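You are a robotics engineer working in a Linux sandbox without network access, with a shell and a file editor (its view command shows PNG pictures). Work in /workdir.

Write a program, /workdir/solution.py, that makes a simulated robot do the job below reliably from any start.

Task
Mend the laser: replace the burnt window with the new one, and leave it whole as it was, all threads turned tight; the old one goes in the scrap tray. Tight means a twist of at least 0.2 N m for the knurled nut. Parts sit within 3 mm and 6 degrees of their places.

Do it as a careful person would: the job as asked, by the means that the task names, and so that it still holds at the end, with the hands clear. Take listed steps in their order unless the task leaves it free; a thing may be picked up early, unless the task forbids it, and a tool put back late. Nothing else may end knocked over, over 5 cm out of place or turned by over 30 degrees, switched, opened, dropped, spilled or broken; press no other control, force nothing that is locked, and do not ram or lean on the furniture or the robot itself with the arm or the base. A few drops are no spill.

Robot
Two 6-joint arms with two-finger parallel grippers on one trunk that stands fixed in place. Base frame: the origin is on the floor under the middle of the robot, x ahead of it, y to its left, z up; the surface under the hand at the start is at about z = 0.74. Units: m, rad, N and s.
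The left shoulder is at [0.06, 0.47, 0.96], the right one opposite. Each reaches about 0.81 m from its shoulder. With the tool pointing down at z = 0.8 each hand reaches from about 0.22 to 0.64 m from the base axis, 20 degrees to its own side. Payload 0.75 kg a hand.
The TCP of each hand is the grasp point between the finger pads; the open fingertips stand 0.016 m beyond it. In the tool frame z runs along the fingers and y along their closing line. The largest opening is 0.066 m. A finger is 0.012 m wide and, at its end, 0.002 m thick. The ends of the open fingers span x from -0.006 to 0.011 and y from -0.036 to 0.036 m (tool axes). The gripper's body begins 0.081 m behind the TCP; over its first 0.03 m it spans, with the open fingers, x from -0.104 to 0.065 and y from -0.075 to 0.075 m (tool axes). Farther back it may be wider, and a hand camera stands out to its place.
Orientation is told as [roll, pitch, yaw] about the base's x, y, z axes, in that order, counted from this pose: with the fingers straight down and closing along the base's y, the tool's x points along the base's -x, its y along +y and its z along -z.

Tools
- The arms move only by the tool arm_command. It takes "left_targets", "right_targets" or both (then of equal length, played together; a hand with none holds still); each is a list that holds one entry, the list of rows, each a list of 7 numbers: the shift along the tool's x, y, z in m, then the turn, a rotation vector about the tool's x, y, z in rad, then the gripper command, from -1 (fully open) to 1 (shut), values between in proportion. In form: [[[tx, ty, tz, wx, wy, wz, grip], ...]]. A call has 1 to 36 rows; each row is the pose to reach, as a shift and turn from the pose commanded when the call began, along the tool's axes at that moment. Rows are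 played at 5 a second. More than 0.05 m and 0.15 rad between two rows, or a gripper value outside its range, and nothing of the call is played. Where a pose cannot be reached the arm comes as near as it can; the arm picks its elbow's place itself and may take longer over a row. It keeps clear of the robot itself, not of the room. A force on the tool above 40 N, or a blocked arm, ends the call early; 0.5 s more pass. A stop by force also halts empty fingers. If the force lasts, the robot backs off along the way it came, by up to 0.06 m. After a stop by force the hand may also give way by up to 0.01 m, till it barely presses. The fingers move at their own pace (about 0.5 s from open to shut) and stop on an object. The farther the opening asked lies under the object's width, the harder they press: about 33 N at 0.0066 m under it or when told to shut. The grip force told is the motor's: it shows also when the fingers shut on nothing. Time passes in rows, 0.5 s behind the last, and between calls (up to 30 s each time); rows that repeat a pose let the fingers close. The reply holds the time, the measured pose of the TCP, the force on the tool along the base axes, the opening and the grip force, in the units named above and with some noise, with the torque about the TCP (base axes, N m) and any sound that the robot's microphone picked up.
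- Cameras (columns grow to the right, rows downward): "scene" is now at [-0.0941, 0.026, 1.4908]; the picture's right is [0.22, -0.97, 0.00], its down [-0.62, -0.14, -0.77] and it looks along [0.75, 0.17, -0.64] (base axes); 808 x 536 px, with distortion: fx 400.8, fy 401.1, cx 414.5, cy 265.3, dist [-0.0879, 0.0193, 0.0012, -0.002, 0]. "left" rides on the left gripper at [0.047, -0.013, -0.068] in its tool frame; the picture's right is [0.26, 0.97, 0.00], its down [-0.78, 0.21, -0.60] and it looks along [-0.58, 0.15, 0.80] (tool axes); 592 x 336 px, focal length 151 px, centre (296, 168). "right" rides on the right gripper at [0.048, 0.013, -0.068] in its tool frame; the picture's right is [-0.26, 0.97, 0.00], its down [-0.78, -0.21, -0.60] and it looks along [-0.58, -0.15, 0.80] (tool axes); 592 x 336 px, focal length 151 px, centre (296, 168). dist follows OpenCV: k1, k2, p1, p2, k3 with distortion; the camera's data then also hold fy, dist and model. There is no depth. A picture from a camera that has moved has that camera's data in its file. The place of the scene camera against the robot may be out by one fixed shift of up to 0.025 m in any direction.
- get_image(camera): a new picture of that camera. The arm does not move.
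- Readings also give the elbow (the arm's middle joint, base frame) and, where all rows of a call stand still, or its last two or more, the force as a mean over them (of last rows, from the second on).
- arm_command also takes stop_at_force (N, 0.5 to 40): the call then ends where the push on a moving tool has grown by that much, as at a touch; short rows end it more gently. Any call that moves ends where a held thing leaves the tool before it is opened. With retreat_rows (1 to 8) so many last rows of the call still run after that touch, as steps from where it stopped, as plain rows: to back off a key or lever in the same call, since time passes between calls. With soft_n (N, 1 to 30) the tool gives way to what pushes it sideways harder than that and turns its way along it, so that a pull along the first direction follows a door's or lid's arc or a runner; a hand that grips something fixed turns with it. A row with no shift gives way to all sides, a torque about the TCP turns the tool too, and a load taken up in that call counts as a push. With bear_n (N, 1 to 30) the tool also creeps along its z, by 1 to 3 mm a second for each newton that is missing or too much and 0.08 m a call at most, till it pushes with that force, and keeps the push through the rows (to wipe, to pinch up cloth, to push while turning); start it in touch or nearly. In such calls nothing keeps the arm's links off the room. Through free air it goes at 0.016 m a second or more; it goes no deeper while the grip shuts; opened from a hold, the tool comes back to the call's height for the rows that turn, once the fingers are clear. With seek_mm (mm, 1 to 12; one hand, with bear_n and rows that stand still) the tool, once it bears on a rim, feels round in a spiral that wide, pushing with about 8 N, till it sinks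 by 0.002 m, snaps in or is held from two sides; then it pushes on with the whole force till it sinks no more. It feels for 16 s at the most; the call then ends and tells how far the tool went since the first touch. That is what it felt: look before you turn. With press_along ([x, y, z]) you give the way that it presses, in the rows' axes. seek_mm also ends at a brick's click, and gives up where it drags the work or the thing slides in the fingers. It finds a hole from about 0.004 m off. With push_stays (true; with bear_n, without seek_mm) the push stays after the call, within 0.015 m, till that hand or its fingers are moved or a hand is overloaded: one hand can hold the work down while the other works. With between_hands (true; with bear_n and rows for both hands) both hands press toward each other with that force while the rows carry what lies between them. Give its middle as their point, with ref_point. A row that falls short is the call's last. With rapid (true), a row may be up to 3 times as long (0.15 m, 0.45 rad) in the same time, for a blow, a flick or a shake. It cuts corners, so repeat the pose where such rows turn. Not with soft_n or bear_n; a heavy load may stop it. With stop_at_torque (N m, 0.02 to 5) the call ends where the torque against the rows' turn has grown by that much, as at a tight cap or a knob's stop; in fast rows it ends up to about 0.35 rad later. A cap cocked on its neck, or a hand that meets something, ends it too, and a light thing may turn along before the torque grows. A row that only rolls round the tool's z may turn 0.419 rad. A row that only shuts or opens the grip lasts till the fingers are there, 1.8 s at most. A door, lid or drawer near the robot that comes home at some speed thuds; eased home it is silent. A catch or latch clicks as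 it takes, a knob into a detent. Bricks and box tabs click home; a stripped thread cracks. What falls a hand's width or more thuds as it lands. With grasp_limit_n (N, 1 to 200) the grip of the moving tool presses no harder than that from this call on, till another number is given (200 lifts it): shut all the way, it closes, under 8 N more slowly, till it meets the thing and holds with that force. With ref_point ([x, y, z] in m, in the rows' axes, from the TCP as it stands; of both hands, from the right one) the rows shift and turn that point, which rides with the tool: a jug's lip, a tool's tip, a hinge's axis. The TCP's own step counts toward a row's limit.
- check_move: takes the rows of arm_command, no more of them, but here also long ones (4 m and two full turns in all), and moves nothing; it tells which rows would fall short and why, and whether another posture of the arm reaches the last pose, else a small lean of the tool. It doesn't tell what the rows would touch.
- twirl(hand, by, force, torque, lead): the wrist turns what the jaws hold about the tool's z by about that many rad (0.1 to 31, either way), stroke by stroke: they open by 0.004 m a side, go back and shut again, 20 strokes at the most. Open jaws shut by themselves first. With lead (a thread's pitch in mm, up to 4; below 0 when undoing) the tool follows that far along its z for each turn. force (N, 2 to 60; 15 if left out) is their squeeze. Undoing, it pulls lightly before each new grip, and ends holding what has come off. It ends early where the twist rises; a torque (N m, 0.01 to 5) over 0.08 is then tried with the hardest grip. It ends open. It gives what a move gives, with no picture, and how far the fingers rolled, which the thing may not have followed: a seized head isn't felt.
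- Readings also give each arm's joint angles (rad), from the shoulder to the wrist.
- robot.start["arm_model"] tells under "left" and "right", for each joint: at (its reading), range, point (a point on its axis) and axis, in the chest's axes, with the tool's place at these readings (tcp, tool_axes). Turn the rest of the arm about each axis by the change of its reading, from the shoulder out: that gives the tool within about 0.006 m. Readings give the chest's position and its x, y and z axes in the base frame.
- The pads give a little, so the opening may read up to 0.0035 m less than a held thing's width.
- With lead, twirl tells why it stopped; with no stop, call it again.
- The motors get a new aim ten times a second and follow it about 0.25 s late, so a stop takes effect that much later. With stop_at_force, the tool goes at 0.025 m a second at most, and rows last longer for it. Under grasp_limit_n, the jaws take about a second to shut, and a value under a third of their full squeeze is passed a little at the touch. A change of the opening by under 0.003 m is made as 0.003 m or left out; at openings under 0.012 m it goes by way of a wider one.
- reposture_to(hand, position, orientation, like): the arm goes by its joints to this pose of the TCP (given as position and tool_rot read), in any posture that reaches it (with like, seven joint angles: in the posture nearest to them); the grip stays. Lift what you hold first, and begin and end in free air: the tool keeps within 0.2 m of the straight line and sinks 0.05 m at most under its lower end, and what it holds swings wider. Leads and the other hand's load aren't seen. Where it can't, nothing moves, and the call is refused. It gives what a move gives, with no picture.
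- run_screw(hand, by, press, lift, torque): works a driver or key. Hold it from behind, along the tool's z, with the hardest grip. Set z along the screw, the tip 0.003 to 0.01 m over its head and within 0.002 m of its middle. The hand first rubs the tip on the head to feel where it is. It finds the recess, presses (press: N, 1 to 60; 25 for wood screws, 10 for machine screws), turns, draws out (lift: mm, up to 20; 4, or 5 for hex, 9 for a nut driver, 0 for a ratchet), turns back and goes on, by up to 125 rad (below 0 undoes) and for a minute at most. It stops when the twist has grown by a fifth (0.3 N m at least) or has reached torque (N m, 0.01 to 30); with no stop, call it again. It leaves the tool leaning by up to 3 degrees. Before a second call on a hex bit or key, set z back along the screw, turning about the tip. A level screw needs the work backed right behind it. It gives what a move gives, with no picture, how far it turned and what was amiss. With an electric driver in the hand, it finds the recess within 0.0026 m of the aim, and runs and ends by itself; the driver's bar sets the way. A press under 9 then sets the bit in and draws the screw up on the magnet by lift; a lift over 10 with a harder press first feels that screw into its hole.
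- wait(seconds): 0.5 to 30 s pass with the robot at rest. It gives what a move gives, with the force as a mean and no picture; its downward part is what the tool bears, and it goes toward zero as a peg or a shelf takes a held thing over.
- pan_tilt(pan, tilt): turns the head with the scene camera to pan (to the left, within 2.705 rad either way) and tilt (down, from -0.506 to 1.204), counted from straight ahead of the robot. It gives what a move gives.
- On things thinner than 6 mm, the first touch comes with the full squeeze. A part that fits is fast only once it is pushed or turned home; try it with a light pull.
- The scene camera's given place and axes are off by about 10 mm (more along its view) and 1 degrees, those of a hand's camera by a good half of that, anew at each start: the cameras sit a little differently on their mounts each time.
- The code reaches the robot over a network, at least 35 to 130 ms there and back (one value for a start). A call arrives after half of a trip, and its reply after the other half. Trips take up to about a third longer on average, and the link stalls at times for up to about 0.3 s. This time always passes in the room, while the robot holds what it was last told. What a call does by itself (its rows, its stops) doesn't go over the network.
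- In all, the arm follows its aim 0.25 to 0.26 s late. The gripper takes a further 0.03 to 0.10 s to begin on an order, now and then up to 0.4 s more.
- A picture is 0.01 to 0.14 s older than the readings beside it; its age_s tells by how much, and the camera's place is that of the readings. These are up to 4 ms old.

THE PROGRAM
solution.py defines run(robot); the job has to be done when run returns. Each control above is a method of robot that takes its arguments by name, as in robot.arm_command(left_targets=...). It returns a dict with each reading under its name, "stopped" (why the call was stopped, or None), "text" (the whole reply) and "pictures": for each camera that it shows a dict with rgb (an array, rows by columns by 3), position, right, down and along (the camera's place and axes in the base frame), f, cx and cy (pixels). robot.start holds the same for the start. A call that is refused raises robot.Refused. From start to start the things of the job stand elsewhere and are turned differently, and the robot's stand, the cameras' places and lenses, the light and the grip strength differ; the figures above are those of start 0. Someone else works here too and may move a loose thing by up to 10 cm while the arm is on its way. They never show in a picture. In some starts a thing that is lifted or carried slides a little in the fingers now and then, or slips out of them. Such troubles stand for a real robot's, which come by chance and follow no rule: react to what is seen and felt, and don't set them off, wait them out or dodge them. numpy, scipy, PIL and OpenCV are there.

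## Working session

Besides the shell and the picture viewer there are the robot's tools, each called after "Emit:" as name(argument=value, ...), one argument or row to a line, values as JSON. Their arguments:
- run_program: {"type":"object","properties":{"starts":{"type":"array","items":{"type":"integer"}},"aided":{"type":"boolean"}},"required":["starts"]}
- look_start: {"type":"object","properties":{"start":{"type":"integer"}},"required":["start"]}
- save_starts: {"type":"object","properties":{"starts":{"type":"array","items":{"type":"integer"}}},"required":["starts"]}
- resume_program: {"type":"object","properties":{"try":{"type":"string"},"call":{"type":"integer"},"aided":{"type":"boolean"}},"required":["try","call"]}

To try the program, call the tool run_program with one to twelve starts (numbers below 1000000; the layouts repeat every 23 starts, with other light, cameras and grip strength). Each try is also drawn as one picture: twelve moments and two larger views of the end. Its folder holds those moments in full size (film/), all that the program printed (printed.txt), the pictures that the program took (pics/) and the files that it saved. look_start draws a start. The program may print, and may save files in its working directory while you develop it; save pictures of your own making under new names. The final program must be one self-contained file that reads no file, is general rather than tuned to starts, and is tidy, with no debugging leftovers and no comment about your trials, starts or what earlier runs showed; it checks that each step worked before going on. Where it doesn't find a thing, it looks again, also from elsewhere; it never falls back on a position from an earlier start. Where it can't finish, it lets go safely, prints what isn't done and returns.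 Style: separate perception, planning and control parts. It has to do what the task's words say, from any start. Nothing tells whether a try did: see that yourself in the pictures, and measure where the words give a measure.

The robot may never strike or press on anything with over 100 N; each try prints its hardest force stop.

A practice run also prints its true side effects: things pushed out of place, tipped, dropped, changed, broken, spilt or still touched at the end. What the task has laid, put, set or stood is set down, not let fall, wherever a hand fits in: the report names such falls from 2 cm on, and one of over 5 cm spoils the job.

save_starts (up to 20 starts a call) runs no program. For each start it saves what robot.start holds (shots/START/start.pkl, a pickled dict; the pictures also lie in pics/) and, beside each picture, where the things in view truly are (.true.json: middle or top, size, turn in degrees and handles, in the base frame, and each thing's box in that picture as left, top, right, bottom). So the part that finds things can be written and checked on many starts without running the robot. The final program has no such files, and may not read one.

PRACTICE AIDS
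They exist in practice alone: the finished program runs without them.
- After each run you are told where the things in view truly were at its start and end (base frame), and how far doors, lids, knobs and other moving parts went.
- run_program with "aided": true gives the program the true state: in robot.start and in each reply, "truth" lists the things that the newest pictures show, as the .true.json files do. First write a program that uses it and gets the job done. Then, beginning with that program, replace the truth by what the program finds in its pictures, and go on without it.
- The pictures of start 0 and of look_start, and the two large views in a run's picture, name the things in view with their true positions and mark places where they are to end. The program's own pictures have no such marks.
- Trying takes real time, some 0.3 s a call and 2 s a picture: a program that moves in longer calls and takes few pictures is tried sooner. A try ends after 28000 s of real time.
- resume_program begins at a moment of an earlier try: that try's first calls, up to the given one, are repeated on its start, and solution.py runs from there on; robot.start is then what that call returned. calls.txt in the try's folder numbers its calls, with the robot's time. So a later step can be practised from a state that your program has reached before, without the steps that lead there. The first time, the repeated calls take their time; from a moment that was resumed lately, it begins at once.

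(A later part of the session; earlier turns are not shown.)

```bash
cd /workdir; cat dev/src/g_hand.py
```

```text
# ======================================================================
# Control: what a hand does with the parts
# ======================================================================

class Hand:
    """An arm with its camera; load is the part in its fingers, hold that part's pose in the tool frame."""

    HEADROOM = 28 * MM
    STROKE = 3.1
    STROKE_OPENING = 38 * MM
    TIGHT, TIGHT_ENOUGH = 0.43, 0.3

    def __init__(self, robot, side, bench):
        self.arm, self.bench = Arm(robot, side), bench
        self.eye, self.sign = Eye(robot, self.arm), self.arm.chain.sign
        self.load, self.hold = None, np.eye(4)

    # ---- getting about

    def _go(self, goal, pace=0.01, **limits):
        self.arm.glide(goal, pace)
        return self.arm.settle(goal, **limits)

    def _aloft(self, T):
        """The pose, raised so that the hand and its load clear everything on the table."""
        lowest = (T @ self.hold)[2, 3] if self.load else T[2, 3] - FINGERTIP[2] - 8 * MM
        return shifted(T, UP * max(self.bench.top + self.HEADROOM - lowest, 0))

    def rise(self):
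        start = shifted(self.arm.aimed, UP * (self.arm.tool[2, 3] - self.arm.aimed[2, 3]))
        way = self._aloft(start)[2, 3] - start[2, 3]
        if way > 0.045:
            self.arm.glide(shifted(start, UP * 0.025), 0.008)
        if way > 0.008:
            self.arm.glide(shifted(start, UP * way), 0.02)

    def travel(self, goal):
        """Goes up, over and down to a pose."""
        if apart(self.arm.tool, goal) > 0.02 or np.linalg.norm(gap(self.arm.tool, goal)[1]) > 0.3:
            self.rise()
            self.arm.glide(self._aloft(goal))
        if abs(self.arm.aimed[2, 3] - goal[2, 3]) > MM or apart(self.arm.aimed, goal) > MM:
            self.arm.glide(goal, 0.02)

    def rest(self):
        """Goes aside, out of the other arm's way and of the scene camera's sight."""
        place = (0.29, self.sign * 0.42, 1.05)
        goal = pose(place, self.arm.aimed[:3, :3]) if self.load else hand_pose(place, 0)
        if apart(self.arm.tool, goal) > 0.03:
            self.travel(goal)

    # ---- looking

    def calibrate(self):
        self.arm.open_to(FULL_OPENING)
        for x, y, yaw in ((0.32, 0.25, 0), (0.33, 0.38, 0), (0.3, 0.2, 0.8), (0.3, 0.3, -0.8)):
            self.travel(hand_pose((x, self.sign * y, TABLE_Z + 0.12), self.sign * yaw, (0, 0.25, 0)))
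            if self.eye.calibrate():
                return
        raise Trouble("a hand's camera does not show its fingers")

    def lookout(self, T, swing=0.0):
        """A pose from which the camera has a free sight of the place of T."""
        away = (T[:3, 3] - self.arm.chain.shoulder)[:2]
        place = self.arm.chain.shoulder[:2] + unit(away) * np.clip(np.linalg.norm(away), 0.3, 0.59)
        return hand_pose((*place, TABLE_Z + 0.215), np.arctan2(away[1], away[0]) + self.sign * np.pi / 2 + swing)

    def get_bearings(self):
        """Learns how the readings differ from the truth, from two sightings of the laser that agree."""
        arm, nozzle, beliefs = self.arm, self.bench.nozzle, []
        for swing in (0, 0.6, -0.6, 1.1, -1.1, 0.3):
            self.travel(self.lookout(self.bench.laser, self.sign * swing))
            view = self.eye.view()
            for seen in Overview(view).search(NOZZLE, nozzle.seat[2, 3], 1):
                if apart(seen, nozzle.pose) < 0.07:
                    shift = pose(nozzle.pose[:3, 3] - seen[:3, 3])
                    arm.believe(shift @ arm.tool)
                    view.correct(shift)
            if self.eye.sight(view, self.bench.laser_things(), 0.05, 0.009, tries=10):
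                belief = pose(arm.offset, arm.twist)
                misses = (gap(belief, other) for other in beliefs)
                if any(np.linalg.norm(shift) < 6 * MM and np.linalg.norm(spin) < 2 * DEG for shift, spin in misses):
                    return
                beliefs.append(belief)
        raise Trouble("a hand's camera does not find the laser")

    def _check_hold(self, view):
        """Measures how the load sits in the fingers."""
        kind, tool = self.load.kind, self.arm.tool
        if abs(self.arm.opening - kind.width) > 4 * MM:
            raise Slipped("it is not in the fingers")
        doubt = np.array([0.012, 0.002, 0.001, 0.5 * MM, 2 * MM, 3 * MM] if kind is NUT else
                         [0.06, 0.015, 0.015, MM, 3 * MM, 3 * MM])
        for widening in (1, 3):
            seen = fit_thing(view, kind.shape, tool @ self.hold, doubt * widening, 4 * widening)
            if seen is not None:
                self.hold = inverse(tool) @ seen
                view.screens.append((kind.shape, seen))
                return view
        raise Trouble("it does not show between the fingers")

    def _sight(self, angle=0.012, distance=2.5 * MM, without=None):
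        """Corrects the hand's pose by the laser, and measures the hold on its load."""
        view = self._check_hold(self.eye.view()) if self.load else self.eye.view()
        things = self.bench.laser_things(self.load, without)
        if not any(self.eye.sight(view, things, angle * widening, distance * widening, 3 * widening) for widening in (1, 2)):
            raise Trouble("the laser does not show under the hand")
        return view

    def _find(self, part, distance, angle):
        """Measures the pose of a part near where it was last seen."""
        view = self.eye.view()
        if self.load:
            self._check_hold(view)
        view.screens += self.bench.laser_things(part)
        doubt = [0.01, 0.01, 0.001] if part.kind is NUT else [0.01, 0.01, angle] if part.kind is TRAY else [0.04, 0.04, angle]
        seen = fit_thing(view, part.kind.shape, part.pose, doubt + [distance, distance, 3 * MM], 8)
        if seen is None or not (part.kind is TRAY or Overview(view).shows(part.kind, seen)):
            raise Trouble(f"the {part.name} is not where it was")
        part.pose = seen

    def sees_seated(self, part):
        """Whether a part sits in its place on the laser, or a nut at least on its stud."""
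        seat = self.bench.seat(part)
        guess = shifted(seat, UP * 3 * MM * (part.kind is NUT))
        self.travel(self._aloft(self._over(part)))
        view = self.eye.view()
        view.screens += [(part.kind.shape, guess)]
        self.eye.sight(view, self.bench.laser_things(part), 0.012, 3 * MM)
        view.screens.pop()
        seen = fit_thing(view, part.kind.shape, guess, [0.02, 0.02, 0.005, MM, MM, 4 * MM])
        return (seen is not None and Overview(view).shows(part.kind, seen) and apart(seen, seat) < 4 * MM
                and abs(seen[2, 3] - guess[2, 3]) < (7 if part.kind is NUT else 4) * MM and tilt_of(seen) < 5 * DEG)

    def _over(self, part):
        """The tool's pose on a part in its seat."""
        if part.kind is NUT:
            return stroke_pose(self.arm, self.bench.seat(part)[:3, 3], -1)
        return self.bench.seat(part) @ plate_grip(part.kind, self.sign)

    # ---- gripping and letting go

    def _grip(self, part, goal):
        """Shuts the fingers on a part, at the right height and on nothing else."""
        arm = self.arm
        for _ in range(3):
            self._go(goal, 0.005, height=MM)
            if abs(arm.tool[2, 3] - goal[2, 3]) < 2 * MM and apart(arm.tool, goal) < 4 * MM:
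                arm.open_to(0)
                if abs(arm.opening - part.kind.width) < 2.5 * MM and abs(arm.tool[2, 3] - goal[2, 3]) < 2.3 * MM:
                    self.load, self.hold = part, squared(inverse(arm.tool) @ part.pose)
                    arm.bear(part.kind.mass)
                    return
                too_wide = arm.opening > part.kind.width + 2.5 * MM
                arm.open_to(opening_for(part.kind))
                goal = shifted(goal, UP * 1.5 * MM * too_wide)
            arm.glide(shifted(goal, UP * 0.012), 0.005)
        raise Trouble(f"the fingers do not get a hold of the {part.name}")

    def let_go(self, opening=FULL_OPENING):
        self.load = None
        self.arm.open_to(opening)
        self.arm.bear(0)

    def holds(self):
        return self.load is not None and abs(self.arm.opening - self.load.kind.width) < 4 * MM

    def _carrying(self, P):
        """The tool's pose that puts the load at P."""
        return P @ inverse(self.hold)

    def _touch_down(self, goal):
        """Sinks past a pose until the load is stopped; tells how far over it that is."""
        for depth in np.arange(3, 16, 3) * MM:
            self.arm.glide(shifted(goal, -UP * depth), 0.003, BLOCKED)
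            above = self.arm.tool[2, 3] - goal[2, 3]
            if above + depth > (3.5 if depth > 4 * MM else 7) * MM:
                break
        return above

    # ---- on the table

    def pick(self, part, grip):
        self.arm.open_to(opening_for(part.kind))
        self.travel(shifted(part.pose @ grip, UP * 0.08))
        expected = part.pose
        self._find(part, 10 * MM, 0.08)
        if apart(part.pose, expected) > 0.015 and not self.bench.hand_fits(self.arm, part.pose @ grip, part):
            raise Trouble(f"the {part.name} has been moved")
        self._go(shifted(part.pose @ grip, UP * 0.03), near=3 * MM, height=4 * MM)
        self._find(part, 3 * MM, 0.02)
        self._grip(part, part.pose @ grip)
        self.arm.glide(shifted(self.arm.tool, UP * 0.02), 0.005)
        self._check_hold(self.eye.view())
        part.pose = None

    def lay(self, spot):
        """Sets the load down at a pose, lets go and sees that it stays there."""
        part, arm = self.load, self.arm
        self.travel(shifted(self._carrying(spot), UP * 0.03))
        self._check_hold(self.eye.view())
        self._go(shifted(self._carrying(spot), UP * 0.01), near=3 * MM, height=4 * MM)
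        if self._touch_down(self._carrying(spot)) > 8 * MM:
            raise Trouble(f"something lies under the {part.name}")
        part.pose, goal = pose((*(arm.tool @ self.hold)[:2, 3], spot[2, 3]), spot[:3, :3]), self._carrying(spot)
        self.let_go(opening_for(part.kind) - 5 * MM)
        arm.glide(shifted(goal, UP * 0.045), 0.008)
        self._find(part, 5 * MM, 0.04)

    def lay_in_tray(self):
        tray, grip = self.bench.tray, inverse(self.hold)

        def spot():
            middle = level_pose((*tray.pose[:2, 3], TABLE_Z + TRAY_FLOOR), yaw_of(tray.pose))
            for P in sorted((middle, middle @ HALF_TURN), key=lambda P: self.arm.chain.stretch(P @ grip)):
                if self.arm.reaches(P @ grip, stretch=0.6):
                    return P
            raise Trouble("the scrap tray is out of reach")
        self.travel(shifted(self._carrying(spot()), UP * 0.055))
        self._find(tray, 8 * MM, 0.05)
        self.lay(spot())

    # ---- plates on the studs

    def lift_off(self, part):
        """Takes a plate off the studs."""
        arm, goal = self.arm, self._over(part)
        arm.open_to(FULL_OPENING)
        self.travel(self._aloft(goal))
        self._sight(0.025, 5 * MM)
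        self._go(shifted(goal, UP * 0.022), near=2 * MM, height=3 * MM)
        if not Overview(self._sight()).shows(part.kind, part.pose):
            raise Trouble(f"the {part.name} is not on the laser")
        self._grip(part, goal)
        self._check_hold(self.eye.view())
        self.slide_off()

    def slide_off(self):
        """Draws the held plate straight up until it is clear of the studs."""
        part, arm = self.load, self.arm
        P = arm.tool @ self.hold
        seat = self.bench.seat_for(part, inverse(self.hold), arm)
        clear, height, steps = TABLE_Z + STUD_TOP + 8 * MM, P[2, 3], 0
        while P[2, 3] < clear:
            height, steps = min(height + 0.01, P[2, 3] + 0.016), steps + 1
            if steps > 12:
                raise Trouble(f"the {part.name} sticks on the studs")
            arm.glide(self._carrying(shifted(seat, UP * (height - seat[2, 3]))), 0.003, GUIDED)
            P = arm.tool @ self.hold
            if P[2, 3] >= clear:
                self._check_hold(self.eye.view())
                P = arm.tool @ self.hold
        part.seated, part.pose = False, None

    def _line_up(self, goal_at):
        """Brings the load just over the studs; goal_at gives the tool's pose for a height of its underside."""
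        self.travel(self._aloft(goal_at(STUD_TOP + 0.03)))
        self._go(goal_at(STUD_TOP + 0.03), near=4 * MM, height=5 * MM)
        view = self._sight(0.02, 4 * MM)
        if self.load.kind is NUT:
            self._sight_stud(view, self.load)
        self._go(goal_at(STUD_TOP + 0.012), 0.005, near=2 * MM, height=3 * MM)
        self._sight()
        for _ in range(3):
            self._go(goal_at(STUD_TOP + 0.006), 0.005, near=0.8 * MM, height=2.5 * MM)
            self._sight(0.008, 1.2 * MM)
            if apart(self.arm.tool @ self.hold, goal_at(STUD_TOP) @ self.hold) < 1.3 * MM:
                break

    def put_on(self):
        """Threads the held plate onto the studs and lowers it into its seat."""
        part, arm = self.load, self.arm
        seat = self.bench.seat_for(part, inverse(self.hold), arm)

        def goal_at(height):
            return self._carrying(shifted(seat, UP * (height - part.seat[2, 3])))
        self._line_up(goal_at)
        for height in STUD_TOP - np.array([5, 9, 13]) * MM:
            arm.glide(goal_at(height), 0.003, GUIDED)
            self._check_hold(self.eye.view())
            P = arm.tool @ self.hold
            threaded = P[2, 3] < TABLE_Z + STUD_TOP - 3.5 * MM
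            if threaded or tilt_of(P) > 4 * DEG:
                break
        if not threaded or tilt_of(P) > 5 * DEG:
            raise Trouble(f"the {part.name} does not go onto the studs")
        for height in np.arange(P[2, 3] - TABLE_Z - 8 * MM, part.seat[2, 3] + 2 * MM, -8 * MM):
            arm.glide(goal_at(height), 0.003, GUIDED)
            if arm.tool[2, 3] > goal_at(height)[2, 3] + 9 * MM:
                raise Trouble(f"the {part.name} sticks on the studs")
        self._check_hold(self.eye.view())
        goal = goal_at(part.seat[2, 3])
        if self._touch_down(goal) > 4 * MM:
            raise Trouble(f"the {part.name} does not go down to its seat")
        part.seated, part.pose = True, seat
        self.let_go()
        arm.glide(shifted(goal, UP * 0.025), 0.008)
        if not self.sees_seated(part):
            raise Trouble(f"the {part.name} does not sit right")

    # ---- nuts on the studs

    def _on_nut(self, nut, way):
        """The tool's pose for a stroke on a nut, which rises half a millimetre with each half turn."""
        return stroke_pose(self.arm, self.bench.seat(nut)[:3, 3] + UP * min(nut.half_turns, 10) * 0.5 * MM, way)

    def _come_over(self, nut, way):
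        self.arm.open_to(50 * MM)
        self.travel(self._aloft(self._on_nut(nut, way)))
        self._sight(0.02, 4 * MM)
        self._go(shifted(self._on_nut(nut, way), UP * 0.025), near=2 * MM, height=3 * MM)
        self._sight()
        self._go(self._on_nut(nut, way), 0.006)

    def _bite(self, nut, way):
        """Shuts the fingers on a nut for the next stroke."""
        self.arm.settle(self._on_nut(nut, way), 1.5 * MM, 2.2 * MM, rounds=5)
        self.arm.open_to(0)
        if abs(self.arm.opening - NUT.width) > 3 * MM:
            raise Trouble(f"the fingers miss the {nut.name}")

    def _comes_free(self):
        """Pulls lightly on the gripped nut; tells whether it follows."""
        arm = self.arm
        start = shifted(arm.aimed, UP * (arm.tool[2, 3] - arm.aimed[2, 3]))
        for lift, least in ((7 * MM, 3 * MM), (14 * MM, 9 * MM)):
            arm.glide(shifted(start, UP * lift), 0.004, BLOCKED, 0)
            if arm.tool[2, 3] - start[2, 3] < least:
                arm.glide(start, 0.005, BLOCKED, 0)
                return False
        return True

    def unscrew(self, nut):
        arm = self.arm
        self._come_over(nut, -1)
        for _ in range(24):
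            self._bite(nut, -1)
            arm.spin(-self.STROKE)
            nut.half_turns += 1
            if nut.half_turns > 8 and self._comes_free():
                pads = (arm.tool @ inverse(FROM_PADS))[:3, 3]
                self.load, self.hold = nut, squared(inverse(arm.tool) @ pose(pads - UP * NUT_PADS))
                arm.glide(shifted(arm.aimed, UP * 0.025), 0.005, GUIDED)
                self._check_hold(self.eye.view())
                nut.seated, nut.pose = False, None
                return
            arm.open_to(self.STROKE_OPENING)
            arm.spin(self.STROKE)
        raise Trouble(f"the {nut.name} does not come off")

    def _sight_stud(self, view, nut):
        """Sets the aim right by the stud itself, for the plates lie on the studs with some play."""
        seat, plates = self.bench.seat(nut), self.bench.plates
        view.screens += [(plate.kind.shape, plate.pose) for plate in plates]
        seen = fit_thing(view, STUD_END, seat, [1e-4] * 3 + [1.2 * MM, 1.2 * MM, 0.1 * MM])
        if seen is not None:
            shift = pose(seat[:3, 3] - seen[:3, 3])
            self.arm.believe(shift @ self.arm.tool)
            for plate in plates:
                plate.pose = shift @ plate.pose

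    def _feel_onto_stud(self, goal_at):
        """Sets the held nut on the stud's tip, at its middle and then round that, until it sinks over it."""
        arm, nut = self.arm, self.load
        around = ring_marks((0, 0, 0), 1.3 * MM, 6)[0]
        for aside in (np.zeros(3), np.zeros(3), *around[::2], *around[1::2]):
            self._go(shifted(goal_at(STUD_TOP + 3 * MM), aside), 0.003, near=0.5 * MM, height=2 * MM)
            arm.glide(shifted(goal_at(STUD_TOP - 3 * MM), aside), 0.0015, BLOCKED, 0.04)
            self._touch_down(shifted(goal_at(THREAD_START), aside))
            self._sight(0.008, 1.5 * MM)
            P = arm.tool @ self.hold
            if P[2, 3] < TABLE_Z + THREAD_START + 2.5 * MM and apart(P, self.bench.seat(nut)) < 3.5 * MM:
                return
            arm.glide(shifted(arm.aimed, UP * 0.012), 0.004, BLOCKED)
        raise Trouble(f"the {nut.name} does not go onto its stud")

    def start_nut(self):
        """Sets the held nut on its stud and gives it the first half turn."""
        nut, arm = self.load, self.arm
        stud = self.bench.seat(nut)[:3, 3] - UP * nut.seat[2, 3]

        def goal_at(height):
            T = stroke_pose(arm, stud + UP * height, 1)
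            return shifted(T, stud + UP * height - (T @ self.hold)[:3, 3])
        self._line_up(goal_at)
        self._feel_onto_stud(goal_at)
        arm.spin(self.STROKE, 0.2)
        nut.seated, nut.pose, nut.half_turns = True, self.bench.seat(nut), 12
        self.let_go(self.STROKE_OPENING)
        arm.spin(-self.STROKE)

    def _twist_home(self):
        """Turns a nut that has met resistance on in small steps; tells whether it got tight."""
        twists = [0.0]
        while len(twists) < 20 and twists[-1] < self.TIGHT:
            self.arm.spin(0.05)
            twists.append(self.arm.twisting)
            if len(twists) > 6 and twists[-1] < twists[-6] + 0.04:
                break
        return twists[-1] > self.TIGHT_ENOUGH

    def tighten(self, nut):
        arm = self.arm
        if apart(arm.tool, nut.pose) > 8 * MM or arm.tool[2, 3] > self._on_nut(nut, 1)[2, 3] + 0.01:
            self._come_over(nut, 1)
        for _ in range(24):
            self._bite(nut, 1)
            start = arm.aim[ROLL]
            tight = not arm.spin(self.STROKE, 0.2, stop_at_torque=0.15) and self._twist_home()
            nut.half_turns = 0 if tight else max(nut.half_turns - 1, 0)
            arm.open_to(50 * MM if tight else self.STROKE_OPENING)
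            if tight:
                return self._check_nut(nut)
            arm.spin(-abs(arm.aim[ROLL] - start))
        raise Trouble(f"the {nut.name} does not get tight")

    def _check_nut(self, nut):
        """Sees that a tight nut is right down on the nozzle."""
        self.arm.glide(shifted(self.arm.aimed, UP * 0.025), 0.008)
        view = self._sight(without=nut)
        seen = fit_thing(view, NUT.shape, nut.pose, [0.01, 0.01, 0.001, 0.7 * MM, 0.7 * MM, 3 * MM])
        if seen is None or seen[2, 3] > nut.pose[2, 3] + 3.5 * MM:
            raise Trouble(f"the {nut.name} is not down on the nozzle")
```

```bash
cd /workdir; cat dev/src/h_job.py; cat dev/dbg.py dev/dbg2.py dev/rl.py dev/mk.sh dev/tr.sh dev/ed.py
```

```text
# ======================================================================
# The job
# ======================================================================

class Job:
    """Takes the steps in their order, and takes one again when it has not worked out."""

    TRIES = 6

    def __init__(self, robot):
        self.robot, self.bench, self.scout = robot, Bench(), Scout(robot)
        self.hands = [Hand(robot, side, self.bench) for side in ("left", "right")]
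        bench = self.bench
        self.steps = [("lay the new window ready", self.lay_ready, bench.new)]
        self.steps += [(f"take off the {part.name}", self.take_off, part) for part in (*bench.nuts, bench.nozzle, bench.block)]
        self.steps += [("put the burnt window into the scrap tray", self.scrap, bench.burnt)]
        self.steps += [(f"put on the {part.name}", self.put_on, part) for part in (bench.new, bench.block, bench.nozzle)]
        self.steps += [(f"screw the {nut.name} tight", self.screw_on, nut) for nut in bench.nuts]
        self.steps += [("leave the burnt window in the scrap tray", self.check_scrap, bench.burnt)]

    def run(self):
        try:
            self.prepare()
            while self.steps:
                self.persist(*self.steps[0][1:])
                self.steps.pop(0)
            print("The laser is mended, and the burnt window lies in the scrap tray.")
        except (Trouble, self.robot.Refused) as trouble:
            print(f"Stopped: {trouble}. Not done: " + "; ".join(step[0] for step in self.steps) + ".")
        for hand in self.hands:
            self.clear_away(hand)

    # ---- knowing where things are

    def prepare(self):
        bench = self.bench
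        for hand in self.hands:
            hand.arm.anchor()
            hand.rest()
        bench.place_laser(self.scout.find_laser(bench.laser_things(), bench.nozzle.seat))
        first = self.fitter(bench.nozzle)
        for hand in sorted(self.hands, key=lambda hand: hand is first):
            hand.calibrate()
            self.alone(hand).get_bearings()
        shift = pose((*-first.arm.offset[:2], 0))
        bench.place_laser(shift @ bench.laser)
        self.scout.error = shift @ self.scout.error
        for hand in self.hands:
            hand.arm.believe(shift @ hand.arm.tool)
        for part in (bench.tray, bench.new):
            self.search(part)

    def survey(self):
        for hand in self.hands:
            hand.rest()
        view = self.scout.view()
        self.bench.bare = Overview(view).bare_table()
        return view

    def views(self):
        """Views of the table: the scene camera's, then those of the empty hands from above."""
        yield self.survey()
        for hand in self.hands:
            for x, y in ((0.36, 0.12), (0.52, 0.16), (0.4, 0.38)) if not hand.load else ():
                self.alone(hand).travel(shifted(hand.lookout(pose((x, hand.sign * y, 0))), UP * 0.06))
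                yield hand.eye.view()

    def search(self, part):
        bench = self.bench
        for view in self.views():
            found = find_part(view, part, bench.solids(part, bench.tray))
            if found is not None:
                part.pose = found
                if part is not bench.tray and bench.in_tray(part):
                    part.pose = shifted(found, UP * TRAY_FLOOR)
                return
        raise Trouble(f"the {part.name} is nowhere to be seen")

    # ---- who does what

    def fitter(self, part):
        """The hand that is nearest to a part's seat."""
        return min(self.hands, key=lambda hand: hand.arm.chain.radius(self.bench.seat(part)) - 0.02 * hand.sign)

    def alone(self, hand):
        for other in self.hands:
            if other is not hand:
                other.rest()
        return hand

    def holder(self, part):
        return next((hand for hand in self.hands if hand.load is part), None)

    def laser_grip(self, hand, part, P):
        """A grip on a part at P with which the hand can also put it on the studs."""
        return next((grip for grip in self.bench.grips(hand.arm, part, P) if self.bench.suits_laser(part, grip)), None)

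    def any_grip(self, part):
        """The nearest hand that can get at a loose part, and its grip."""
        hands = sorted(self.hands, key=lambda hand: hand.arm.chain.radius(part.pose))
        return next(((hand, grip) for hand in hands for grip in self.bench.grips(hand.arm, part, part.pose)), None)

    def pick_anyhow(self, part):
        choice = self.any_grip(part)
        if choice is None:
            raise Trouble(f"no hand can get at the {part.name}")
        self.alone(choice[0]).pick(part, choice[1])
        return choice[0]

    def park(self, hand):
        """Sets a hand's load down where the hand that fits it can take it."""
        bench, part, reserved = self.bench, hand.load, []
        for plate in (plate for plate in (bench.nozzle, bench.block) if plate.seated):
            fitter = self.fitter(plate)
            spots = bench.spots(fitter.arm, plate, plate_grip(plate.kind, fitter.sign), reserved)
            reserved = reserved + [(plate.half, spot) for spot in itertools.islice(spots, 1)]
        fitter = self.fitter(part)
        for spot in bench.spots(hand.arm, part, inverse(hand.hold), reserved, shared=fitter is not hand):
            if self.laser_grip(fitter, part, spot) is not None:
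                return hand.lay(spot)
        raise Trouble(f"there is no room for the {part.name}")

    def fetch(self, part):
        """Gets a loose part into the hand that fits it, by way of the table if need be."""
        fitter, hand = self.fitter(part), self.holder(part)
        if hand is fitter and self.bench.suits_laser(part, inverse(hand.hold)):
            return hand
        if hand or self.laser_grip(fitter, part, part.pose) is None:
            self.park(hand or self.pick_anyhow(part))
        grip = self.laser_grip(fitter, part, part.pose)
        if grip is None:
            raise Trouble(f"the {part.name} lies awkwardly")
        self.alone(fitter).pick(part, grip)
        return fitter

    # ---- the steps

    def lay_ready(self, part):
        """Moves a part within reach of the hand that fits it, unless the whole laser is in the way."""
        if self.holder(part):
            self.park(self.holder(part))
        elif self.laser_grip(self.fitter(part), part, part.pose) is None and self.any_grip(part):
            self.park(self.pick_anyhow(part))
        self.survey()

    def take_off(self, part):
        if part.seated:
            hand = self.alone(self.fitter(part))
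            hand.unscrew(part) if part.kind is NUT else hand.lift_off(part)
        if self.holder(part):
            self.park(self.holder(part))

    def scrap(self, part):
        if part.seated:
            self.alone(self.fitter(part)).lift_off(part)
        if not self.bench.in_tray(part):
            (self.holder(part) or self.pick_anyhow(part)).lay_in_tray()

    def put_on(self, part):
        if not part.seated:
            self.fetch(part).put_on()

    def screw_on(self, nut):
        if not nut.seated:
            self.fetch(nut).start_nut()
        self.alone(self.fitter(nut)).tighten(nut)

    def check_scrap(self, part):
        if not self.holder(part):
            self.search(self.bench.tray)
            self.search(part)
        self.scrap(part)

    # ---- when a step has not worked out

    def persist(self, step, part):
        troubled = False
        for left in range(self.TRIES, 0, -1):
            try:
                if troubled:
                    self.recover(part)
                return step(part)
            except Trouble as trouble:
                if left == 1:
                    raise
                print(f"The {part.name}: {trouble}; trying again.")
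                troubled = True

    def recover(self, part):
        """Gets the hands into free air and finds out where the part is now."""
        bench, hand = self.bench, self.holder(part)
        if hand and hand.holds():
            if apart(hand.arm.tool @ hand.hold, bench.seat(part)) < 0.01 and part.kind is not NUT:
                hand.slide_off()
            part.seated, part.pose = False, None
            if apart(hand.arm.tool, bench.laser) > 0.1:
                self.search(bench.tray)
            return
        last = hand.arm.tool if hand else part.pose
        for hand in self.hands:
            hand.let_go()
            hand.rise()
        if last is None or apart(last, bench.laser) < 0.1:
            part.seated = self.alone(self.fitter(part)).sees_seated(part)
        if part.seated:
            part.pose = bench.seat(part)
        else:
            part.pose = last
            self.search(bench.tray)
            self.search(part)

    def clear_away(self, hand):
        """Sets down whatever is still held, and takes the hand away."""
        for move in (lambda: hand.holds() and self.park(hand), hand.let_go, hand.rest):
            try:
                move()
            except (Trouble, self.robot.Refused) as trouble:
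                print(f"While clearing away: {trouble}.")


def run(robot):
    Job(robot).run()
import pickle, time
np.set_printoptions(precision=1, suppress=True, linewidth=220)
LOGF = open('log.txt', 'w')
def log(*a):
    LOGF.write(' '.join(str(x) for x in a)+'\n'); LOGF.flush()
PICS = []
class Spy:
    def __init__(s, robot):
        s._r = robot; s.start = robot.start; s.Refused = robot.Refused; s.n = 0; s.last = robot.start; s.truth = robot.start.get('truth')
    def __getattr__(s, name):
        f = getattr(s._r, name)
        def call(**k):
            s.n += 1
            try: r = f(**k)
            except Exception as e:
                log(f'#{s.n} {name} REFUSED', e); raise
            if r.get('truth'): s.truth = r['truth']
            if name == 'get_image':
                log(f'#{s.n} image', k['camera'])
                PICS.append(dict(n=s.n, cam=k['camera'], pic={a: b for a, b in r['pictures'][k['camera']].items() if a != 'rgb'}, read={a: b for a, b in s.last.items() if a not in ('pictures', 'text', 'truth')}, truth=r.get('truth')))
                pickle.dump(PICS, open('pics.pkl', 'wb'))
                return r
            if 'left_position' not in r:
                log(f'#{s.n} {name}', r['text'][:300]); return r
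            s.last = r
            side = k.get('hand') or ('right' if 'right_targets' in k else 'left')
            o = {a: b for a, b in k.items() if not a.endswith('targets') and a != 'hand'}
            rows = k.get(side + '_targets')
            mv = '' if not rows else f'{len(rows[0])}r {np.array(rows[0][-1][:3])*1000} g{rows[0][-1][6]:.2f}'
            extra = [l for l in r['text'].split('\n') if l and not l.startswith(('time_s', 'left_', 'right_', 'chest', 'head', 'left joints', 'right joints', 'stopped', 'stops so far'))]
            g = lambda n: np.array(r[f'{side}_{n}'])
            log(f"#{s.n} t{r['time_s']:.0f} {name[:3]} {side[0]} {mv} {o or ''} p{g('position')*1000} r{np.degrees(g('tool_rot'))} F{g('wrist_force')} T{(g('wrist_torque')*100).round()} w{g('width')*1000:.1f} gf{g('gripper_force')}", r['stopped'] or '', extra or '')
            return r
        return call

def _wrap(cls, name, show):
    f = getattr(cls, name)
    def g(self, *a, **k):
        n = SPY[0].n
        try: r = f(self, *a, **k)
        except Trouble as e:
            if not getattr(e, 'told', 0): e.told = 1; log(f'!! TROUBLE in {name}: {e}')
            raise
        s = show(self, r, SPY[0].n-n, *a, **k)
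        if s: log(s)
        return r
    setattr(cls, name, g)
SPY = []
def _tr(part=None):
    return [(t['name'][:4], (np.array(t['centre'])*1000).round().tolist(), t['yaw'], t['tilt']) for t in SPY[0].truth or [] if 'centre' in t and (part is None or t['name'].split()[-1] == part.name.split()[-1])]
_P = lambda T: None if T is None else f'{T[:3,3]*1000} {turn_of(T[:3,:3])/DEG}'
_wrap(Fit, '__init__', lambda s, r, n, *a, **k: f'   fit {s.score:.2f} {s.count} ' + (f'{s.change[:3]/DEG} {s.change[3:]*1000}' if s.count else ''))
_wrap(Eye, 'sight', lambda s, r, n, *a, **k: f'  sight {r} twist {turn_of(s.arm.twist)/DEG} offset {s.arm.offset*1000}')
_wrap(Arm, 'settle', lambda s, r, n, g, *a, **k: f'  settle {r} {n} {gap(s.tool, g)[0]*1000} {gap(s.tool, g)[1]/DEG} st {s.chain.stretch(s.reading):.3f}')
_wrap(Hand, '_check_hold', lambda s, r, n, *a: f'  held {_P(s.arm.tool @ s.hold)} in {s.hold[:3,3]*1000} {_tr(s.load)}')
_wrap(Hand, '_sight', lambda s, r, n, *a, **k: s.load and f'  toseat {gap(s.bench.seat(s.load), s.arm.tool @ s.hold)[0]*1000} tilt {tilt_of(s.arm.tool @ s.hold)/DEG:.1f}')
_wrap(Hand, '_find', lambda s, r, n, p, *a: f'  found {_P(p.pose)} {_tr(p)}')
_wrap(Hand, '_touch_down', lambda s, r, n, *a: f'  touch {r*1000:.1f} {n}')
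_wrap(Hand, '_comes_free', lambda s, r, n, *a: f'  free {r} {n}')
_wrap(Hand, '_twist_home', lambda s, r, n, *a: f'  twist {r} {n} {s.arm.twisting:.2f}')
_wrap(Hand, '_grip', lambda s, r, n, p, g: f'  grip {s.arm.opening*1000:.1f} {gap(s.arm.tool, g)[0]*1000} {n}')
_wrap(Hand, 'sees_seated', lambda s, r, n, *a: f'  seated {r}')
_wrap(Job, 'search', lambda s, r, n, p: f'= search {p.name} {_P(p.pose)} {_tr(p)}')
for _n in 'calibrate get_bearings pick lay lay_in_tray lift_off put_on unscrew start_nut tighten'.split():
    _wrap(Hand, _n, lambda s, r, n, *a, _n=_n: f'= {_n} {s.arm.side} done in {n}')
FITS = []
_NAMES = {id(v): k for k, v in dict(BODY=BODY, NUT=NUT.shape, NOZZLE=NOZZLE.shape, BLOCK=BLOCK.shape, WINDOW=WINDOW.shape, TRAY=TRAY.shape, STUD_END=STUD_END).items()}
def _raw(things): return [(_NAMES.get(id(sh)) or [(s.corners, s.planes) for s in sh if hasattr(s, 'planes')], T) for sh, T in things]
def _keep(s, r, n, *a, **k):
    if s.things:
        FITS.append(dict(n=SPY[0].n, camera=s.view.camera, screens=_raw(s.view.screens), things=_raw(s.things), pivot=s.pivot, doubt=s.doubt, tries=a[4] if len(a) > 4 else 4, score=s.score, motion=s.motion))
        pickle.dump(FITS, open('fits.pkl', 'wb'))
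_wrap(Fit, '__init__', _keep)
def _dump(job):
    b = job.bench
    state = dict(steps=len(job.steps), laser=b.laser, bare=np.packbits(b.bare), error=job.scout.error, parts=[(p.pose, p.seated, p.half_turns) for p in b.parts],
                 hands=[(h.eye.mount, {k: getattr(h.arm, k) for k in 'twist offset order aim sag play grip mass'.split()}) for h in job.hands])
    import zlib, base64
    open(f'state{len(job.steps):02d}_{SPY[0].n}.py', 'w').write('STATE=' + repr(base64.b64encode(zlib.compress(pickle.dumps(state)))) + '\n')
def _restore(job):
    import zlib, base64
    s = pickle.loads(zlib.decompress(base64.b64decode(STATE))); b = job.bench
    b.laser = s['laser']; b.bare = np.unpackbits(s['bare'])[:190*420].reshape(190, 420).astype(bool); job.scout.error = s['error']
    for p, v in zip(b.parts, s['parts']): p.pose, p.seated, p.half_turns = v
    for h, (m, d) in zip(job.hands, s['hands']): h.eye.mount = m; h.arm.__dict__.update(d)
    job.steps[:] = job.steps[-s['steps']:]
_persist = Job.persist
def _p2(job, step, part):
    h = job.hands[0]; h.arm._play([h.arm.order], [h.arm.grip])
    _dump(job); log(f'== STEP {job.steps[0][0]} t={SPY[0].last["time_s"]:.0f} real={time.time()-T0:.0f}')
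    return _persist(job, step, part)
Job.persist = _p2
T0 = time.time()
if 'STATE' in globals(): Job.prepare = _restore
_print = print
def print(*a): log('PRINT', *a); _print(*a)
def run(robot):
    SPY.append(Spy(robot))
    Job(SPY[0]).run()
    log(f'== END real={time.time()-T0:.0f}')
"""offline replay helpers: exec with the current model"""
import glob, pickle, zlib, base64, json, os
from PIL import Image, ImageDraw
src = ''.join(open(f).read() for f in sorted(glob.glob('/workdir/dev/src/*.py')))
exec(src)
np.set_printoptions(precision=2, suppress=True, linewidth=200)
def load(run):
    P = pickle.load(open(f'/workdir/runs/{run}/pics.pkl', 'rb'))
    files = [f for f in sorted(glob.glob(f'/workdir/runs/{run}/pics/*.png'), key=lambda f: int(os.path.basename(f).split('_')[0])) if not os.path.basename(f).startswith('000')]
    files = files[len(files)-len(P):] if len(files) > len(P) else files
    for p, f in zip(P, files): p['file'] = f
    return P
def pic(p):
    return dict(p['pic'], rgb=np.array(Image.open(p['file']).convert('RGB')))
def state(run, n):
    fs = sorted(glob.glob(f'/workdir/runs/{run}/state*.py'), key=lambda f: int(f.split('_')[-1][:-3]))
    f = [f for f in fs if int(f.split('_')[-1][:-3]) >= n] or fs[-1:]
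    d = {}; exec(open(f[0]).read(), d)
    return pickle.loads(zlib.decompress(base64.b64decode(d['STATE'])))
def reading(p):
    s = p['cam']
    return pose(p['read'][s+'_position'], Rotation.from_euler('xyz', p['read'][s+'_tool_rot']).as_matrix() @ TOOL_DOWN)
def draw(view, things, out=None, crop=None, scale=4, more=()):
    im = Image.fromarray(view.rgb); im = im.resize((im.width*scale, im.height*scale), Image.BICUBIC); d = ImageDraw.Draw(im)
    for th, col in [(things, (0, 255, 0))] + [(m, (255, 0, 0)) for m in more]:
        for x, y in (view.project(view.marks(th)[0]) + 0.5) * scale: d.ellipse((x-1, y-1, x+1, y+1), fill=col)
    if crop == 'auto':
        at = view.project(view.marks(things)[0]); c = (at.min(0)+at.max(0))/2; h = max((at.max(0)-at.min(0)).max()/2+12, 40)
        crop = (*(c-h), *(c+h)); im = im.crop([int(v*scale) for v in crop]).resize((400, 400), Image.BICUBIC)
    elif crop: im = im.crop([v*scale for v in crop])
    if out: im.save(out)
    return im
def sheet(ims, out, cols=4):
    w = max(i.width for i in ims); h = max(i.height for i in ims)
    W = Image.new('RGB', (w*cols, h*((len(ims)+cols-1)//cols)))
    for k, i in enumerate(ims): W.paste(i, (w*(k % cols), h*(k//cols)))
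    W.save(out)
def unraw(things):
    out = []
    for sh, T in things:
        if isinstance(sh, str): sh = getattr(globals()[sh], 'shape', globals()[sh])
        else:
            hs = []
            for c, pl in sh:
                h = Hull.__new__(Hull); h.corners, h.planes = c, pl; hs.append(h)
            sh = hs
        out.append((sh, T))
    return out
def fits(run):
    P = {p['n']: p for p in load(run)}
    F = pickle.load(open(f'/workdir/runs/{run}/fits.pkl', 'rb'))
    for f in F: f['p'] = P[max(n for n in P if n <= f['n'])]; f['name'] = f['things'][0][0]
    return F
def fview(f): return View(pic(f['p']), f['camera'], unraw(f['screens']))
def fthings(f, motion=None): return [(s, (f['motion'] if motion is None else motion) @ T) for s, T in unraw(f['things'])]
def refit(f): return Fit(fview(f), unraw(f['things']), f['pivot'], f['doubt'], f['tries'])
def show(fs, out='/tmp/a.png', cols=4):
    ims = []
    for f in fs:
        im = draw(fview(f), fthings(f), crop='auto'); ImageDraw.Draw(im).text((3, 3), f"{f['n']} {f['name']} {f['score']:.2f}", fill=(255, 255, 0)); ims.append(im)
    sheet(ims, out, cols)
#!/bin/bash
# usage: mk.sh [extra files...]  -> solution.py
cd /workdir; cat dev/src/*.py "$@" > solution.py; python3 -m py_compile solution.py
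#!/bin/bash
# tr.sh run k before [after]: log lines around the k-th TROUBLE
f=/workdir/runs/$1/log.txt; n=$(grep -n "TROUBLE" $f | sed -n "$2p" | cut -d: -f1)
sed -n "$((n-$3)),$((n+${4:-0}))p" $f | grep -v "^PRINT" | sed -E 's/ +/ /g; s/\[ /[/g; s/ T\[[^]]*\]//; s/ gf[0-9.]+//' | cut -c1-${W:-210}
def sub(f, a, b):
    p='/workdir/dev/src/'+f; s=open(p).read(); assert s.count(a)==1,(f,s.count(a),a); open(p,'w').write(s.replace(a,b))
```

```bash
cd /workdir; for s in 118 121 123 124 129 132; do echo "#### $s"; grep -E "^(==|!!|PRINT)" runs/041_start$s/log.txt | cut -c1-150; tail -3 runs/041_start$s/printed.txt; done
```

```text
#### 118
== STEP lay the new window ready t=94 real=68
== STEP take off the left nut t=180 real=127
== STEP take off the right nut t=361 real=275
== STEP take off the nozzle t=557 real=425
== STEP take off the air jet block t=623 real=484
== STEP put the burnt window into the scrap tray t=695 real=540
!! TROUBLE in lay_in_tray: it slipped out of the fingers
PRINT The burnt window: it slipped out of the fingers; trying again.
!! TROUBLE in _find: the burnt window is not where it was
PRINT The burnt window: the burnt window is not where it was; trying again.
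PRINT The burnt window: no hand can get at the burnt window; trying again.
PRINT The burnt window: no hand can get at the burnt window; trying again.
PRINT The burnt window: no hand can get at the burnt window; trying again.
PRINT Stopped: no hand can get at the burnt window. Not done: put the burnt window into the scrap tray; put on the new window; put on the air jet bloc
== END real=680
The burnt window: no hand can get at the burnt window; trying again.
The burnt window: no hand can get at the burnt window; trying again.
Stopped: no hand can get at the burnt window. Not done: put the burnt window into the scrap tray; put on the new window; put on the air jet block; put on the nozzle; screw the left nut tight; screw the right nut tight; leave the burnt window in the scrap tray.
#### 121
== STEP lay the new window ready t=97 real=73
== STEP take off the left nut t=173 real=125
== STEP take off the right nut t=327 real=256
== STEP take off the nozzle t=514 real=401
== STEP take off the air jet block t=567 real=448
== STEP put the burnt window into the scrap tray t=629 real=500
== STEP put on the new window t=691 real=547
== STEP put on the air jet block t=761 real=599
== STEP put on the nozzle t=824 real=644
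!! TROUBLE in put_on: the nozzle does not go onto the studs
PRINT The nozzle: the nozzle does not go onto the studs; trying again.
!! TROUBLE in put_on: the nozzle does not go onto the studs
PRINT The nozzle: the nozzle does not go onto the studs; trying again.
== STEP screw the left nut tight t=931 real=730
    def _raw(things): return [(_NAMES.get(id(sh)) or [(s.corners, s.planes) for s in sh], T) for sh, T in things]
                                                       ^^^^^^^^^
AttributeError: 'Cone' object has no attribute 'corners'
#### 123
== STEP lay the new window ready t=94 real=71
== STEP take off the left nut t=171 real=124
!! TROUBLE in unscrew: the fingers miss the left nut
PRINT The left nut: the fingers miss the left nut; trying again.
== STEP take off the right nut t=318 real=254
== STEP take off the nozzle t=477 real=377
== STEP take off the air jet block t=527 real=420
== STEP put the burnt window into the scrap tray t=582 real=467
== STEP put on the new window t=644 real=522
!! TROUBLE in _sight: the laser does not show under the hand
PRINT The new window: the laser does not show under the hand; trying again.
!! TROUBLE in _sight: the laser does not show under the hand
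PRINT The new window: the laser does not show under the hand; trying again.
!! TROUBLE in _sight: the laser does not show under the hand
PRINT The new window: the laser does not show under the hand; trying again.
!! TROUBLE in _sight: the laser does not show under the hand
PRINT The new window: the laser does not show under the hand; trying again.
!! TROUBLE in _sight: the laser does not show under the hand
PRINT The new window: the laser does not show under the hand; trying again.
!! TROUBLE in _sight: the laser does not show under the hand
PRINT Stopped: the laser does not show under the hand. Not done: put on the new window; put on the air jet block; put on the nozzle; screw the left nu
== END real=577
The new window: the laser does not show under the hand; trying again.
The new window: the laser does not show under the hand; trying again.
Stopped: the laser does not show under the hand. Not done: put on the new window; put on the air jet block; put on the nozzle; screw the left nut tight; screw the right nut tight; leave the burnt window in the scrap tray.
#### 124
== STEP lay the new window ready t=92 real=62
== STEP take off the left nut t=93 real=63
== STEP take off the right nut t=250 real=194
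== STEP take off the nozzle t=423 real=320
== STEP take off the air jet block t=485 real=370
== STEP put the burnt window into the scrap tray t=544 real=418
== STEP put on the new window t=607 real=471
!! TROUBLE in _sight: the laser does not show under the hand
PRINT The new window: the laser does not show under the hand; trying again.
== STEP put on the air jet block t=673 real=520
== STEP put on the nozzle t=732 real=564
PRINT The nozzle: the nozzle lies awkwardly; trying again.
== STEP screw the left nut tight t=850 real=648
    def _raw(things): return [(_NAMES.get(id(sh)) or [(s.corners, s.planes) for s in sh], T) for sh, T in things]
                                                       ^^^^^^^^^
AttributeError: 'Cone' object has no attribute 'corners'
#### 129
== STEP lay the new window ready t=107 real=71
== STEP take off the left nut t=183 real=120
== STEP take off the right nut t=336 real=248
== STEP take off the nozzle t=530 real=390
== STEP take off the air jet block t=581 real=437
== STEP put the burnt window into the scrap tray t=636 real=478
== STEP put on the new window t=696 real=525
== STEP put on the air jet block t=766 real=573
== STEP put on the nozzle t=825 real=612
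!! TROUBLE in put_on: the nozzle does not go onto the studs
PRINT The nozzle: the nozzle does not go onto the studs; trying again.
== STEP screw the left nut tight t=908 real=677
    def _raw(things): return [(_NAMES.get(id(sh)) or [(s.corners, s.planes) for s in sh], T) for sh, T in things]
                                                       ^^^^^^^^^
AttributeError: 'Cone' object has no attribute 'corners'
#### 132
== STEP lay the new window ready t=98 real=71
PRINT The new window: there is no room for the new window; trying again.
== STEP take off the left nut t=191 real=157
== STEP take off the right nut t=345 real=292
== STEP take off the nozzle t=551 real=458
!! TROUBLE in lay: the left arm did not get through
PRINT The nozzle: the left arm did not get through; trying again.
== STEP take off the air jet block t=628 real=528
!! TROUBLE in lift_off: it slipped out of the fingers
PRINT The air jet block: it slipped out of the fingers; trying again.
== STEP put the burnt window into the scrap tray t=715 real=593
!! TROUBLE in lay_in_tray: it slipped out of the fingers
PRINT The burnt window: it slipped out of the fingers; trying again.
== STEP put on the new window t=824 real=664
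!! TROUBLE in settle: the left arm did not get through
PRINT The new window: the left arm did not get through; trying again.
!! TROUBLE in settle: the left arm did not get through
PRINT The new window: the left arm did not get through; trying again.
!! TROUBLE in pick: the new window has been moved
PRINT The new window: the new window has been moved; trying again.
!! TROUBLE in pick: the new window has been moved
PRINT The new window: the new window has been moved; trying again.
!! TROUBLE in pick: the new window has been moved
PRINT The new window: the new window has been moved; trying again.
!! TROUBLE in pick: the new window has been moved
PRINT Stopped: the new window has been moved. Not done: put on the new window; put on the air jet block; put on the nozzle; screw the left nut tight; 
== END real=778
The new window: the new window has been moved; trying again.
The new window: the new window has been moved; trying again.
Stopped: the new window has been moved. Not done: put on the new window; put on the air jet block; put on the nozzle; screw the left nut tight; screw the right nut tight; leave the burnt window in the scrap tray.
```

```bash
cd /workdir; dev/tr.sh 041_start123 1 30 3; echo ----; dev/tr.sh 041_start123 2 25 3
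```

```text
#121 t264 arm l 8r [0.3 -0.1 -0. ] g-0.15 p[443.7 156.9 884.7] r[0.5 3.2 -129. ] F[-1.5 1.8 0. ] w38.3 
#122 t265 arm l 1r [-2.6 0.5 -3.1] g-0.15 p[443.5 156.3 886. ] r[0.4 3.2 -129.6] F[-7.5 8.4 -3. ] w38.3 
 settle True 1 [0.1 -0.7 1.5] [-0.4 -0.1 -0.2] st 0.510
#123 t267 arm l 2r [0. 0. 0.] g1.00 p[443.4 155.8 886.3] r[0.4 3.2 -129.7] F[-6.2 7. 0.2] w24.2 
#124 t269 arm l 8r [0.3 -0.1 -0. ] g1.00 p[442.6 155.2 886.8] r[-0.2 -2.8 46.8] F[3.2 -2.3 2. ] w24.2 
#125 t271 arm l 6r [-2.1 -0.1 -6.7] g1.00 p[442.3 155.2 887. ] r[0. -2.9 47.8] F[-2.8 1.8 -11.4] w24.2 
#126 t272 arm l 5r [-0.5 0.7 8.7] g1.00 p[442.7 155.2 886.8] r[-0.1 -2.9 47.7] F[6.2 -6.4 7. ] w24.2 
 free False 2
#127 t274 arm l 2r [0. 0. 0.] g-0.15 p[444. 154.7 886.8] r[-0.4 -3.1 47.7] F[5.2 -4.9 2.6] w38.3 
#128 t276 arm l 8r [0.3 -0.1 -0. ] g-0.15 p[444. 154.9 886.6] r[0.5 3. -129.2] F[6.1 -5.9 2.1] w38.3 
 settle True 0 [-0.4 0.7 0.9] [-0.1 -0.2 -0.6] st 0.511
#129 t277 arm l 2r [0. 0. 0.] g1.00 p[443.3 155.5 886.3] r[0.3 3. -129.7] F[0.1 -1.1 2.4] w24.4 
#130 t280 arm l 8r [0.3 -0.1 -0. ] g1.00 p[443. 155.3 886.7] r[-0.2 -2.9 47.4] F[-0.9 -0.2 3.6] w24.4 
#131 t281 arm l 6r [0.5 -0.7 -8.5] g1.00 p[442.6 155.6 887.1] r[-0.1 -3. 48. ] F[-6.6 6. -13.6] w24.4 
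#132 t283 arm l 5r [-0.5 0.7 8.6] g1.00 p[443. 155.5 886.8] r[-0.2 -3.1 47.6] F[0.1 -1.1 2.9] w24.2 
 free False 2
#133 t284 arm l 2r [0. 0. 0.] g-0.15 p[443.2 155.6 886.5] r[-0.2 -3. 47.6] F[1.3 -2.7 0. ] w38.3 
#134 t287 arm l 8r [0.3 -0.1 -0. ] g-0.15 p[444.4 155.7 886.4] r[0.6 3.1 -129.6] F[4.8 -3.9 1.6] w38.3 
 settle True 0 [-0.8 -0.1 1.1] [-0.2 -0.1 -0.2] st 0.510
#135 t288 arm l 2r [0. 0. 0.] g1.00 p[443.7 156.1 886.4] r[0.5 3.1 -129.9] F[3.5 -1.9 4.2] w24.4 
#136 t290 arm l 8r [0.3 -0.1 -0. ] g1.00 p[442.7 155.3 886.8] r[-0.2 -3. 47.1] F[-2.8 1.3 0.5] w24.4 
#137 t292 arm l 5r [-0.5 -0.6 -8.7] g1.00 p[442.7 155.2 890.8] r[0.1 -3.1 47.9] F[-7.8 5.7 -4.1] w24.4 
#138 t293 arm l 5r [0.1 -0. -7. ] g1.00 p[442.2 156.7 893.3] r[0.6 -3.1 47.4] F[-1.6 1.5 -4.6] w24.4 
#139 t296 arm l 9r [0.9 0.7 15.6] g1.00 p[444.4 154.9 891.6] r[-0.8 -3.1 48.1] F[7.5 -7.1 10.6] w24.4 
 free False 3
#140 t297 arm l 2r [0. 0. 0.] g-0.15 p[444.4 154.9 891.5] r[-0.8 -3.1 48.1] F[-5.2 4.6 0.4] w38.5 ['heard: thud']
#141 t299 arm l 8r [0.3 -0.1 -0. ] g-0.15 p[443.7 154.8 889.8] r[1. 2.8 -128.8] F[-2.4 1.7 0.9] w38.5 
#142 t300 arm l 1r [-0.5 0. -0.8] g-0.15 p[444.3 155.4 888.9] r[1.1 3. -129.6] F[6.5 -5.1 3.8] w38.5 
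 settle True 1 [-0.7 0.2 -1.4] [0.3 0.3 -0.2] st 0.509
#143 t301 arm l 2r [0. 0. 0.] g1.00 p[443.5 156. 886.9] r[1. 3. -130.2] F[4.1 -4.5 1.9] w0.0 
!! TROUBLE in unscrew: the fingers miss the left nut
#144 t303 arm l 2r [0. 0. 0.] g-1.00 p[443.4 156. 886.8] r[0.9 3. -130.2] F[2.7 -2.3 0.5] w66.0 
#145 t305 arm l 10r [-0.2 0.9 -25.7] g-1.00 p[441.8 156. 905.2] r[0. 3.1 -130.2] F[1.7 -1.3 -2.8] w66.0 
----
#339 image left
 fit 0.86 114 [-0.1 0.1 -0.3] [1.1 -0.7 1.1]
 found [288.9 -26.2 739.9] [2. -1.5 -175.6] [('new ', [291.0, -21.0, 746.0], -85.0, 0), ('burn', [449.0, 383.0, 750.0], -90.0, 0)]
#340 t666 arm l 12r [-7.5 3.8 28. ] g-0.92 p[285.7 -17.6 754.3] r[-2.9 13.8 92.9] F[-0.3 3.5 0.3] w63.4 
#341 t667 arm l 1r [2.3 -2.5 -2.4] g-0.92 p[286.9 -17.2 755.9] r[-3.1 13.3 92.8] F[-4.1 8.5 -0.7] w63.4 
 settle True 1 [-0.2 -0.2 0.1] [-0.5 -0.1 0.1] st 0.491
#342 t669 arm l 2r [0. 0. 0.] g1.00 p[286.8 -17.5 756.4] r[-3.2 13.1 93.1] F[-3.9 8.5 -0.2] w43.3 
 grip 43.3 [-0.1 0.1 -0.4] 3
#343 t671 arm l 11r [8.2 -1.5 -23.4] g1.00 p[286.9 -16.5 774.9] r[-3.1 12.8 93.4] F[-1.9 3.2 -4.3] w43.3 
#344 image left
 fit 0.85 106 [-0.3 -0. -0. ] [-0.1 -0.6 0.1]
 held [289.2 -24.5 758.4] [1.9 -0.6 -175.2] in [1.8 -0.1 20.9] [('new ', [291.0, -20.0, 765.0], -85.0, 0), ('burn', [449.0, 383.0, 750.0], -90.0, 0)]
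= pick left done in 13
#345 t674 arm l 10r [6.1 -1. -23.6] g1.00 p[286.6 -18.6 797.3] r[-3. 12.9 93.1] F[0.7 0.2 -4.8] w43.3 
#346 t678 arm l 12r [24.8 -8. -109.6] g1.00 p[288.4 -16.9 911.1] r[-3.5 13.4 93. ] F[3.8 -8. -2. ] w43.3 
#347 t681 arm l 13r [-119.2 -163.6 -21.5] g1.00 p[440.3 113.6 917.2] r[-2.1 12.4 88.4] F[0.3 -1.7 -0.9] w43.3 
#348 t682 arm l 1r [-2.3 0.5 4.5] g1.00 p[441.7 112.8 915.9] r[-2.6 12.7 88.4] F[7.4 -6.3 1.7] w43.3 
 settle True 0 [-0.3 1.6 -3.4] [0.5 0.8 0.1] st 0.510
#349 image left
 fit 0.86 106 [0.1 0. 0.1] [0. -0.1 0.1]
 held [443.2 104.8 899.6] [-1.4 1. 179.8] in [1.7 -0.1 20.8] [('new ', [443.0, 109.0, 904.0], -91.0, 1), ('burn', [449.0, 383.0, 750.0], -90.0, 0)]
 fit 0.96 23 [-0. 0.1 0.2] [-0.3 -0. -0. ]
 sight False twist [-1.7 1.7 0.7] offset [1.2 -1.2 3.4]
 fit 0.91 24 [-0.1 0.1 0.5] [-0.3 -0. -0. ]
 sight False twist [-1.7 1.7 0.7] offset [1.2 -1.2 3.4]
!! TROUBLE in _sight: the laser does not show under the hand
#350 t684 arm l 5r [0.1 -1.2 -1.2] g1.00 p[441.3 114.6 911.4] r[-1.6 12. 88.7] F[-7.8 6.4 -5.6] w43.3 
 settle True 0 [0.1 -0.3 1. ] [-0.1 -0.1 -0. ] st 0.512
```

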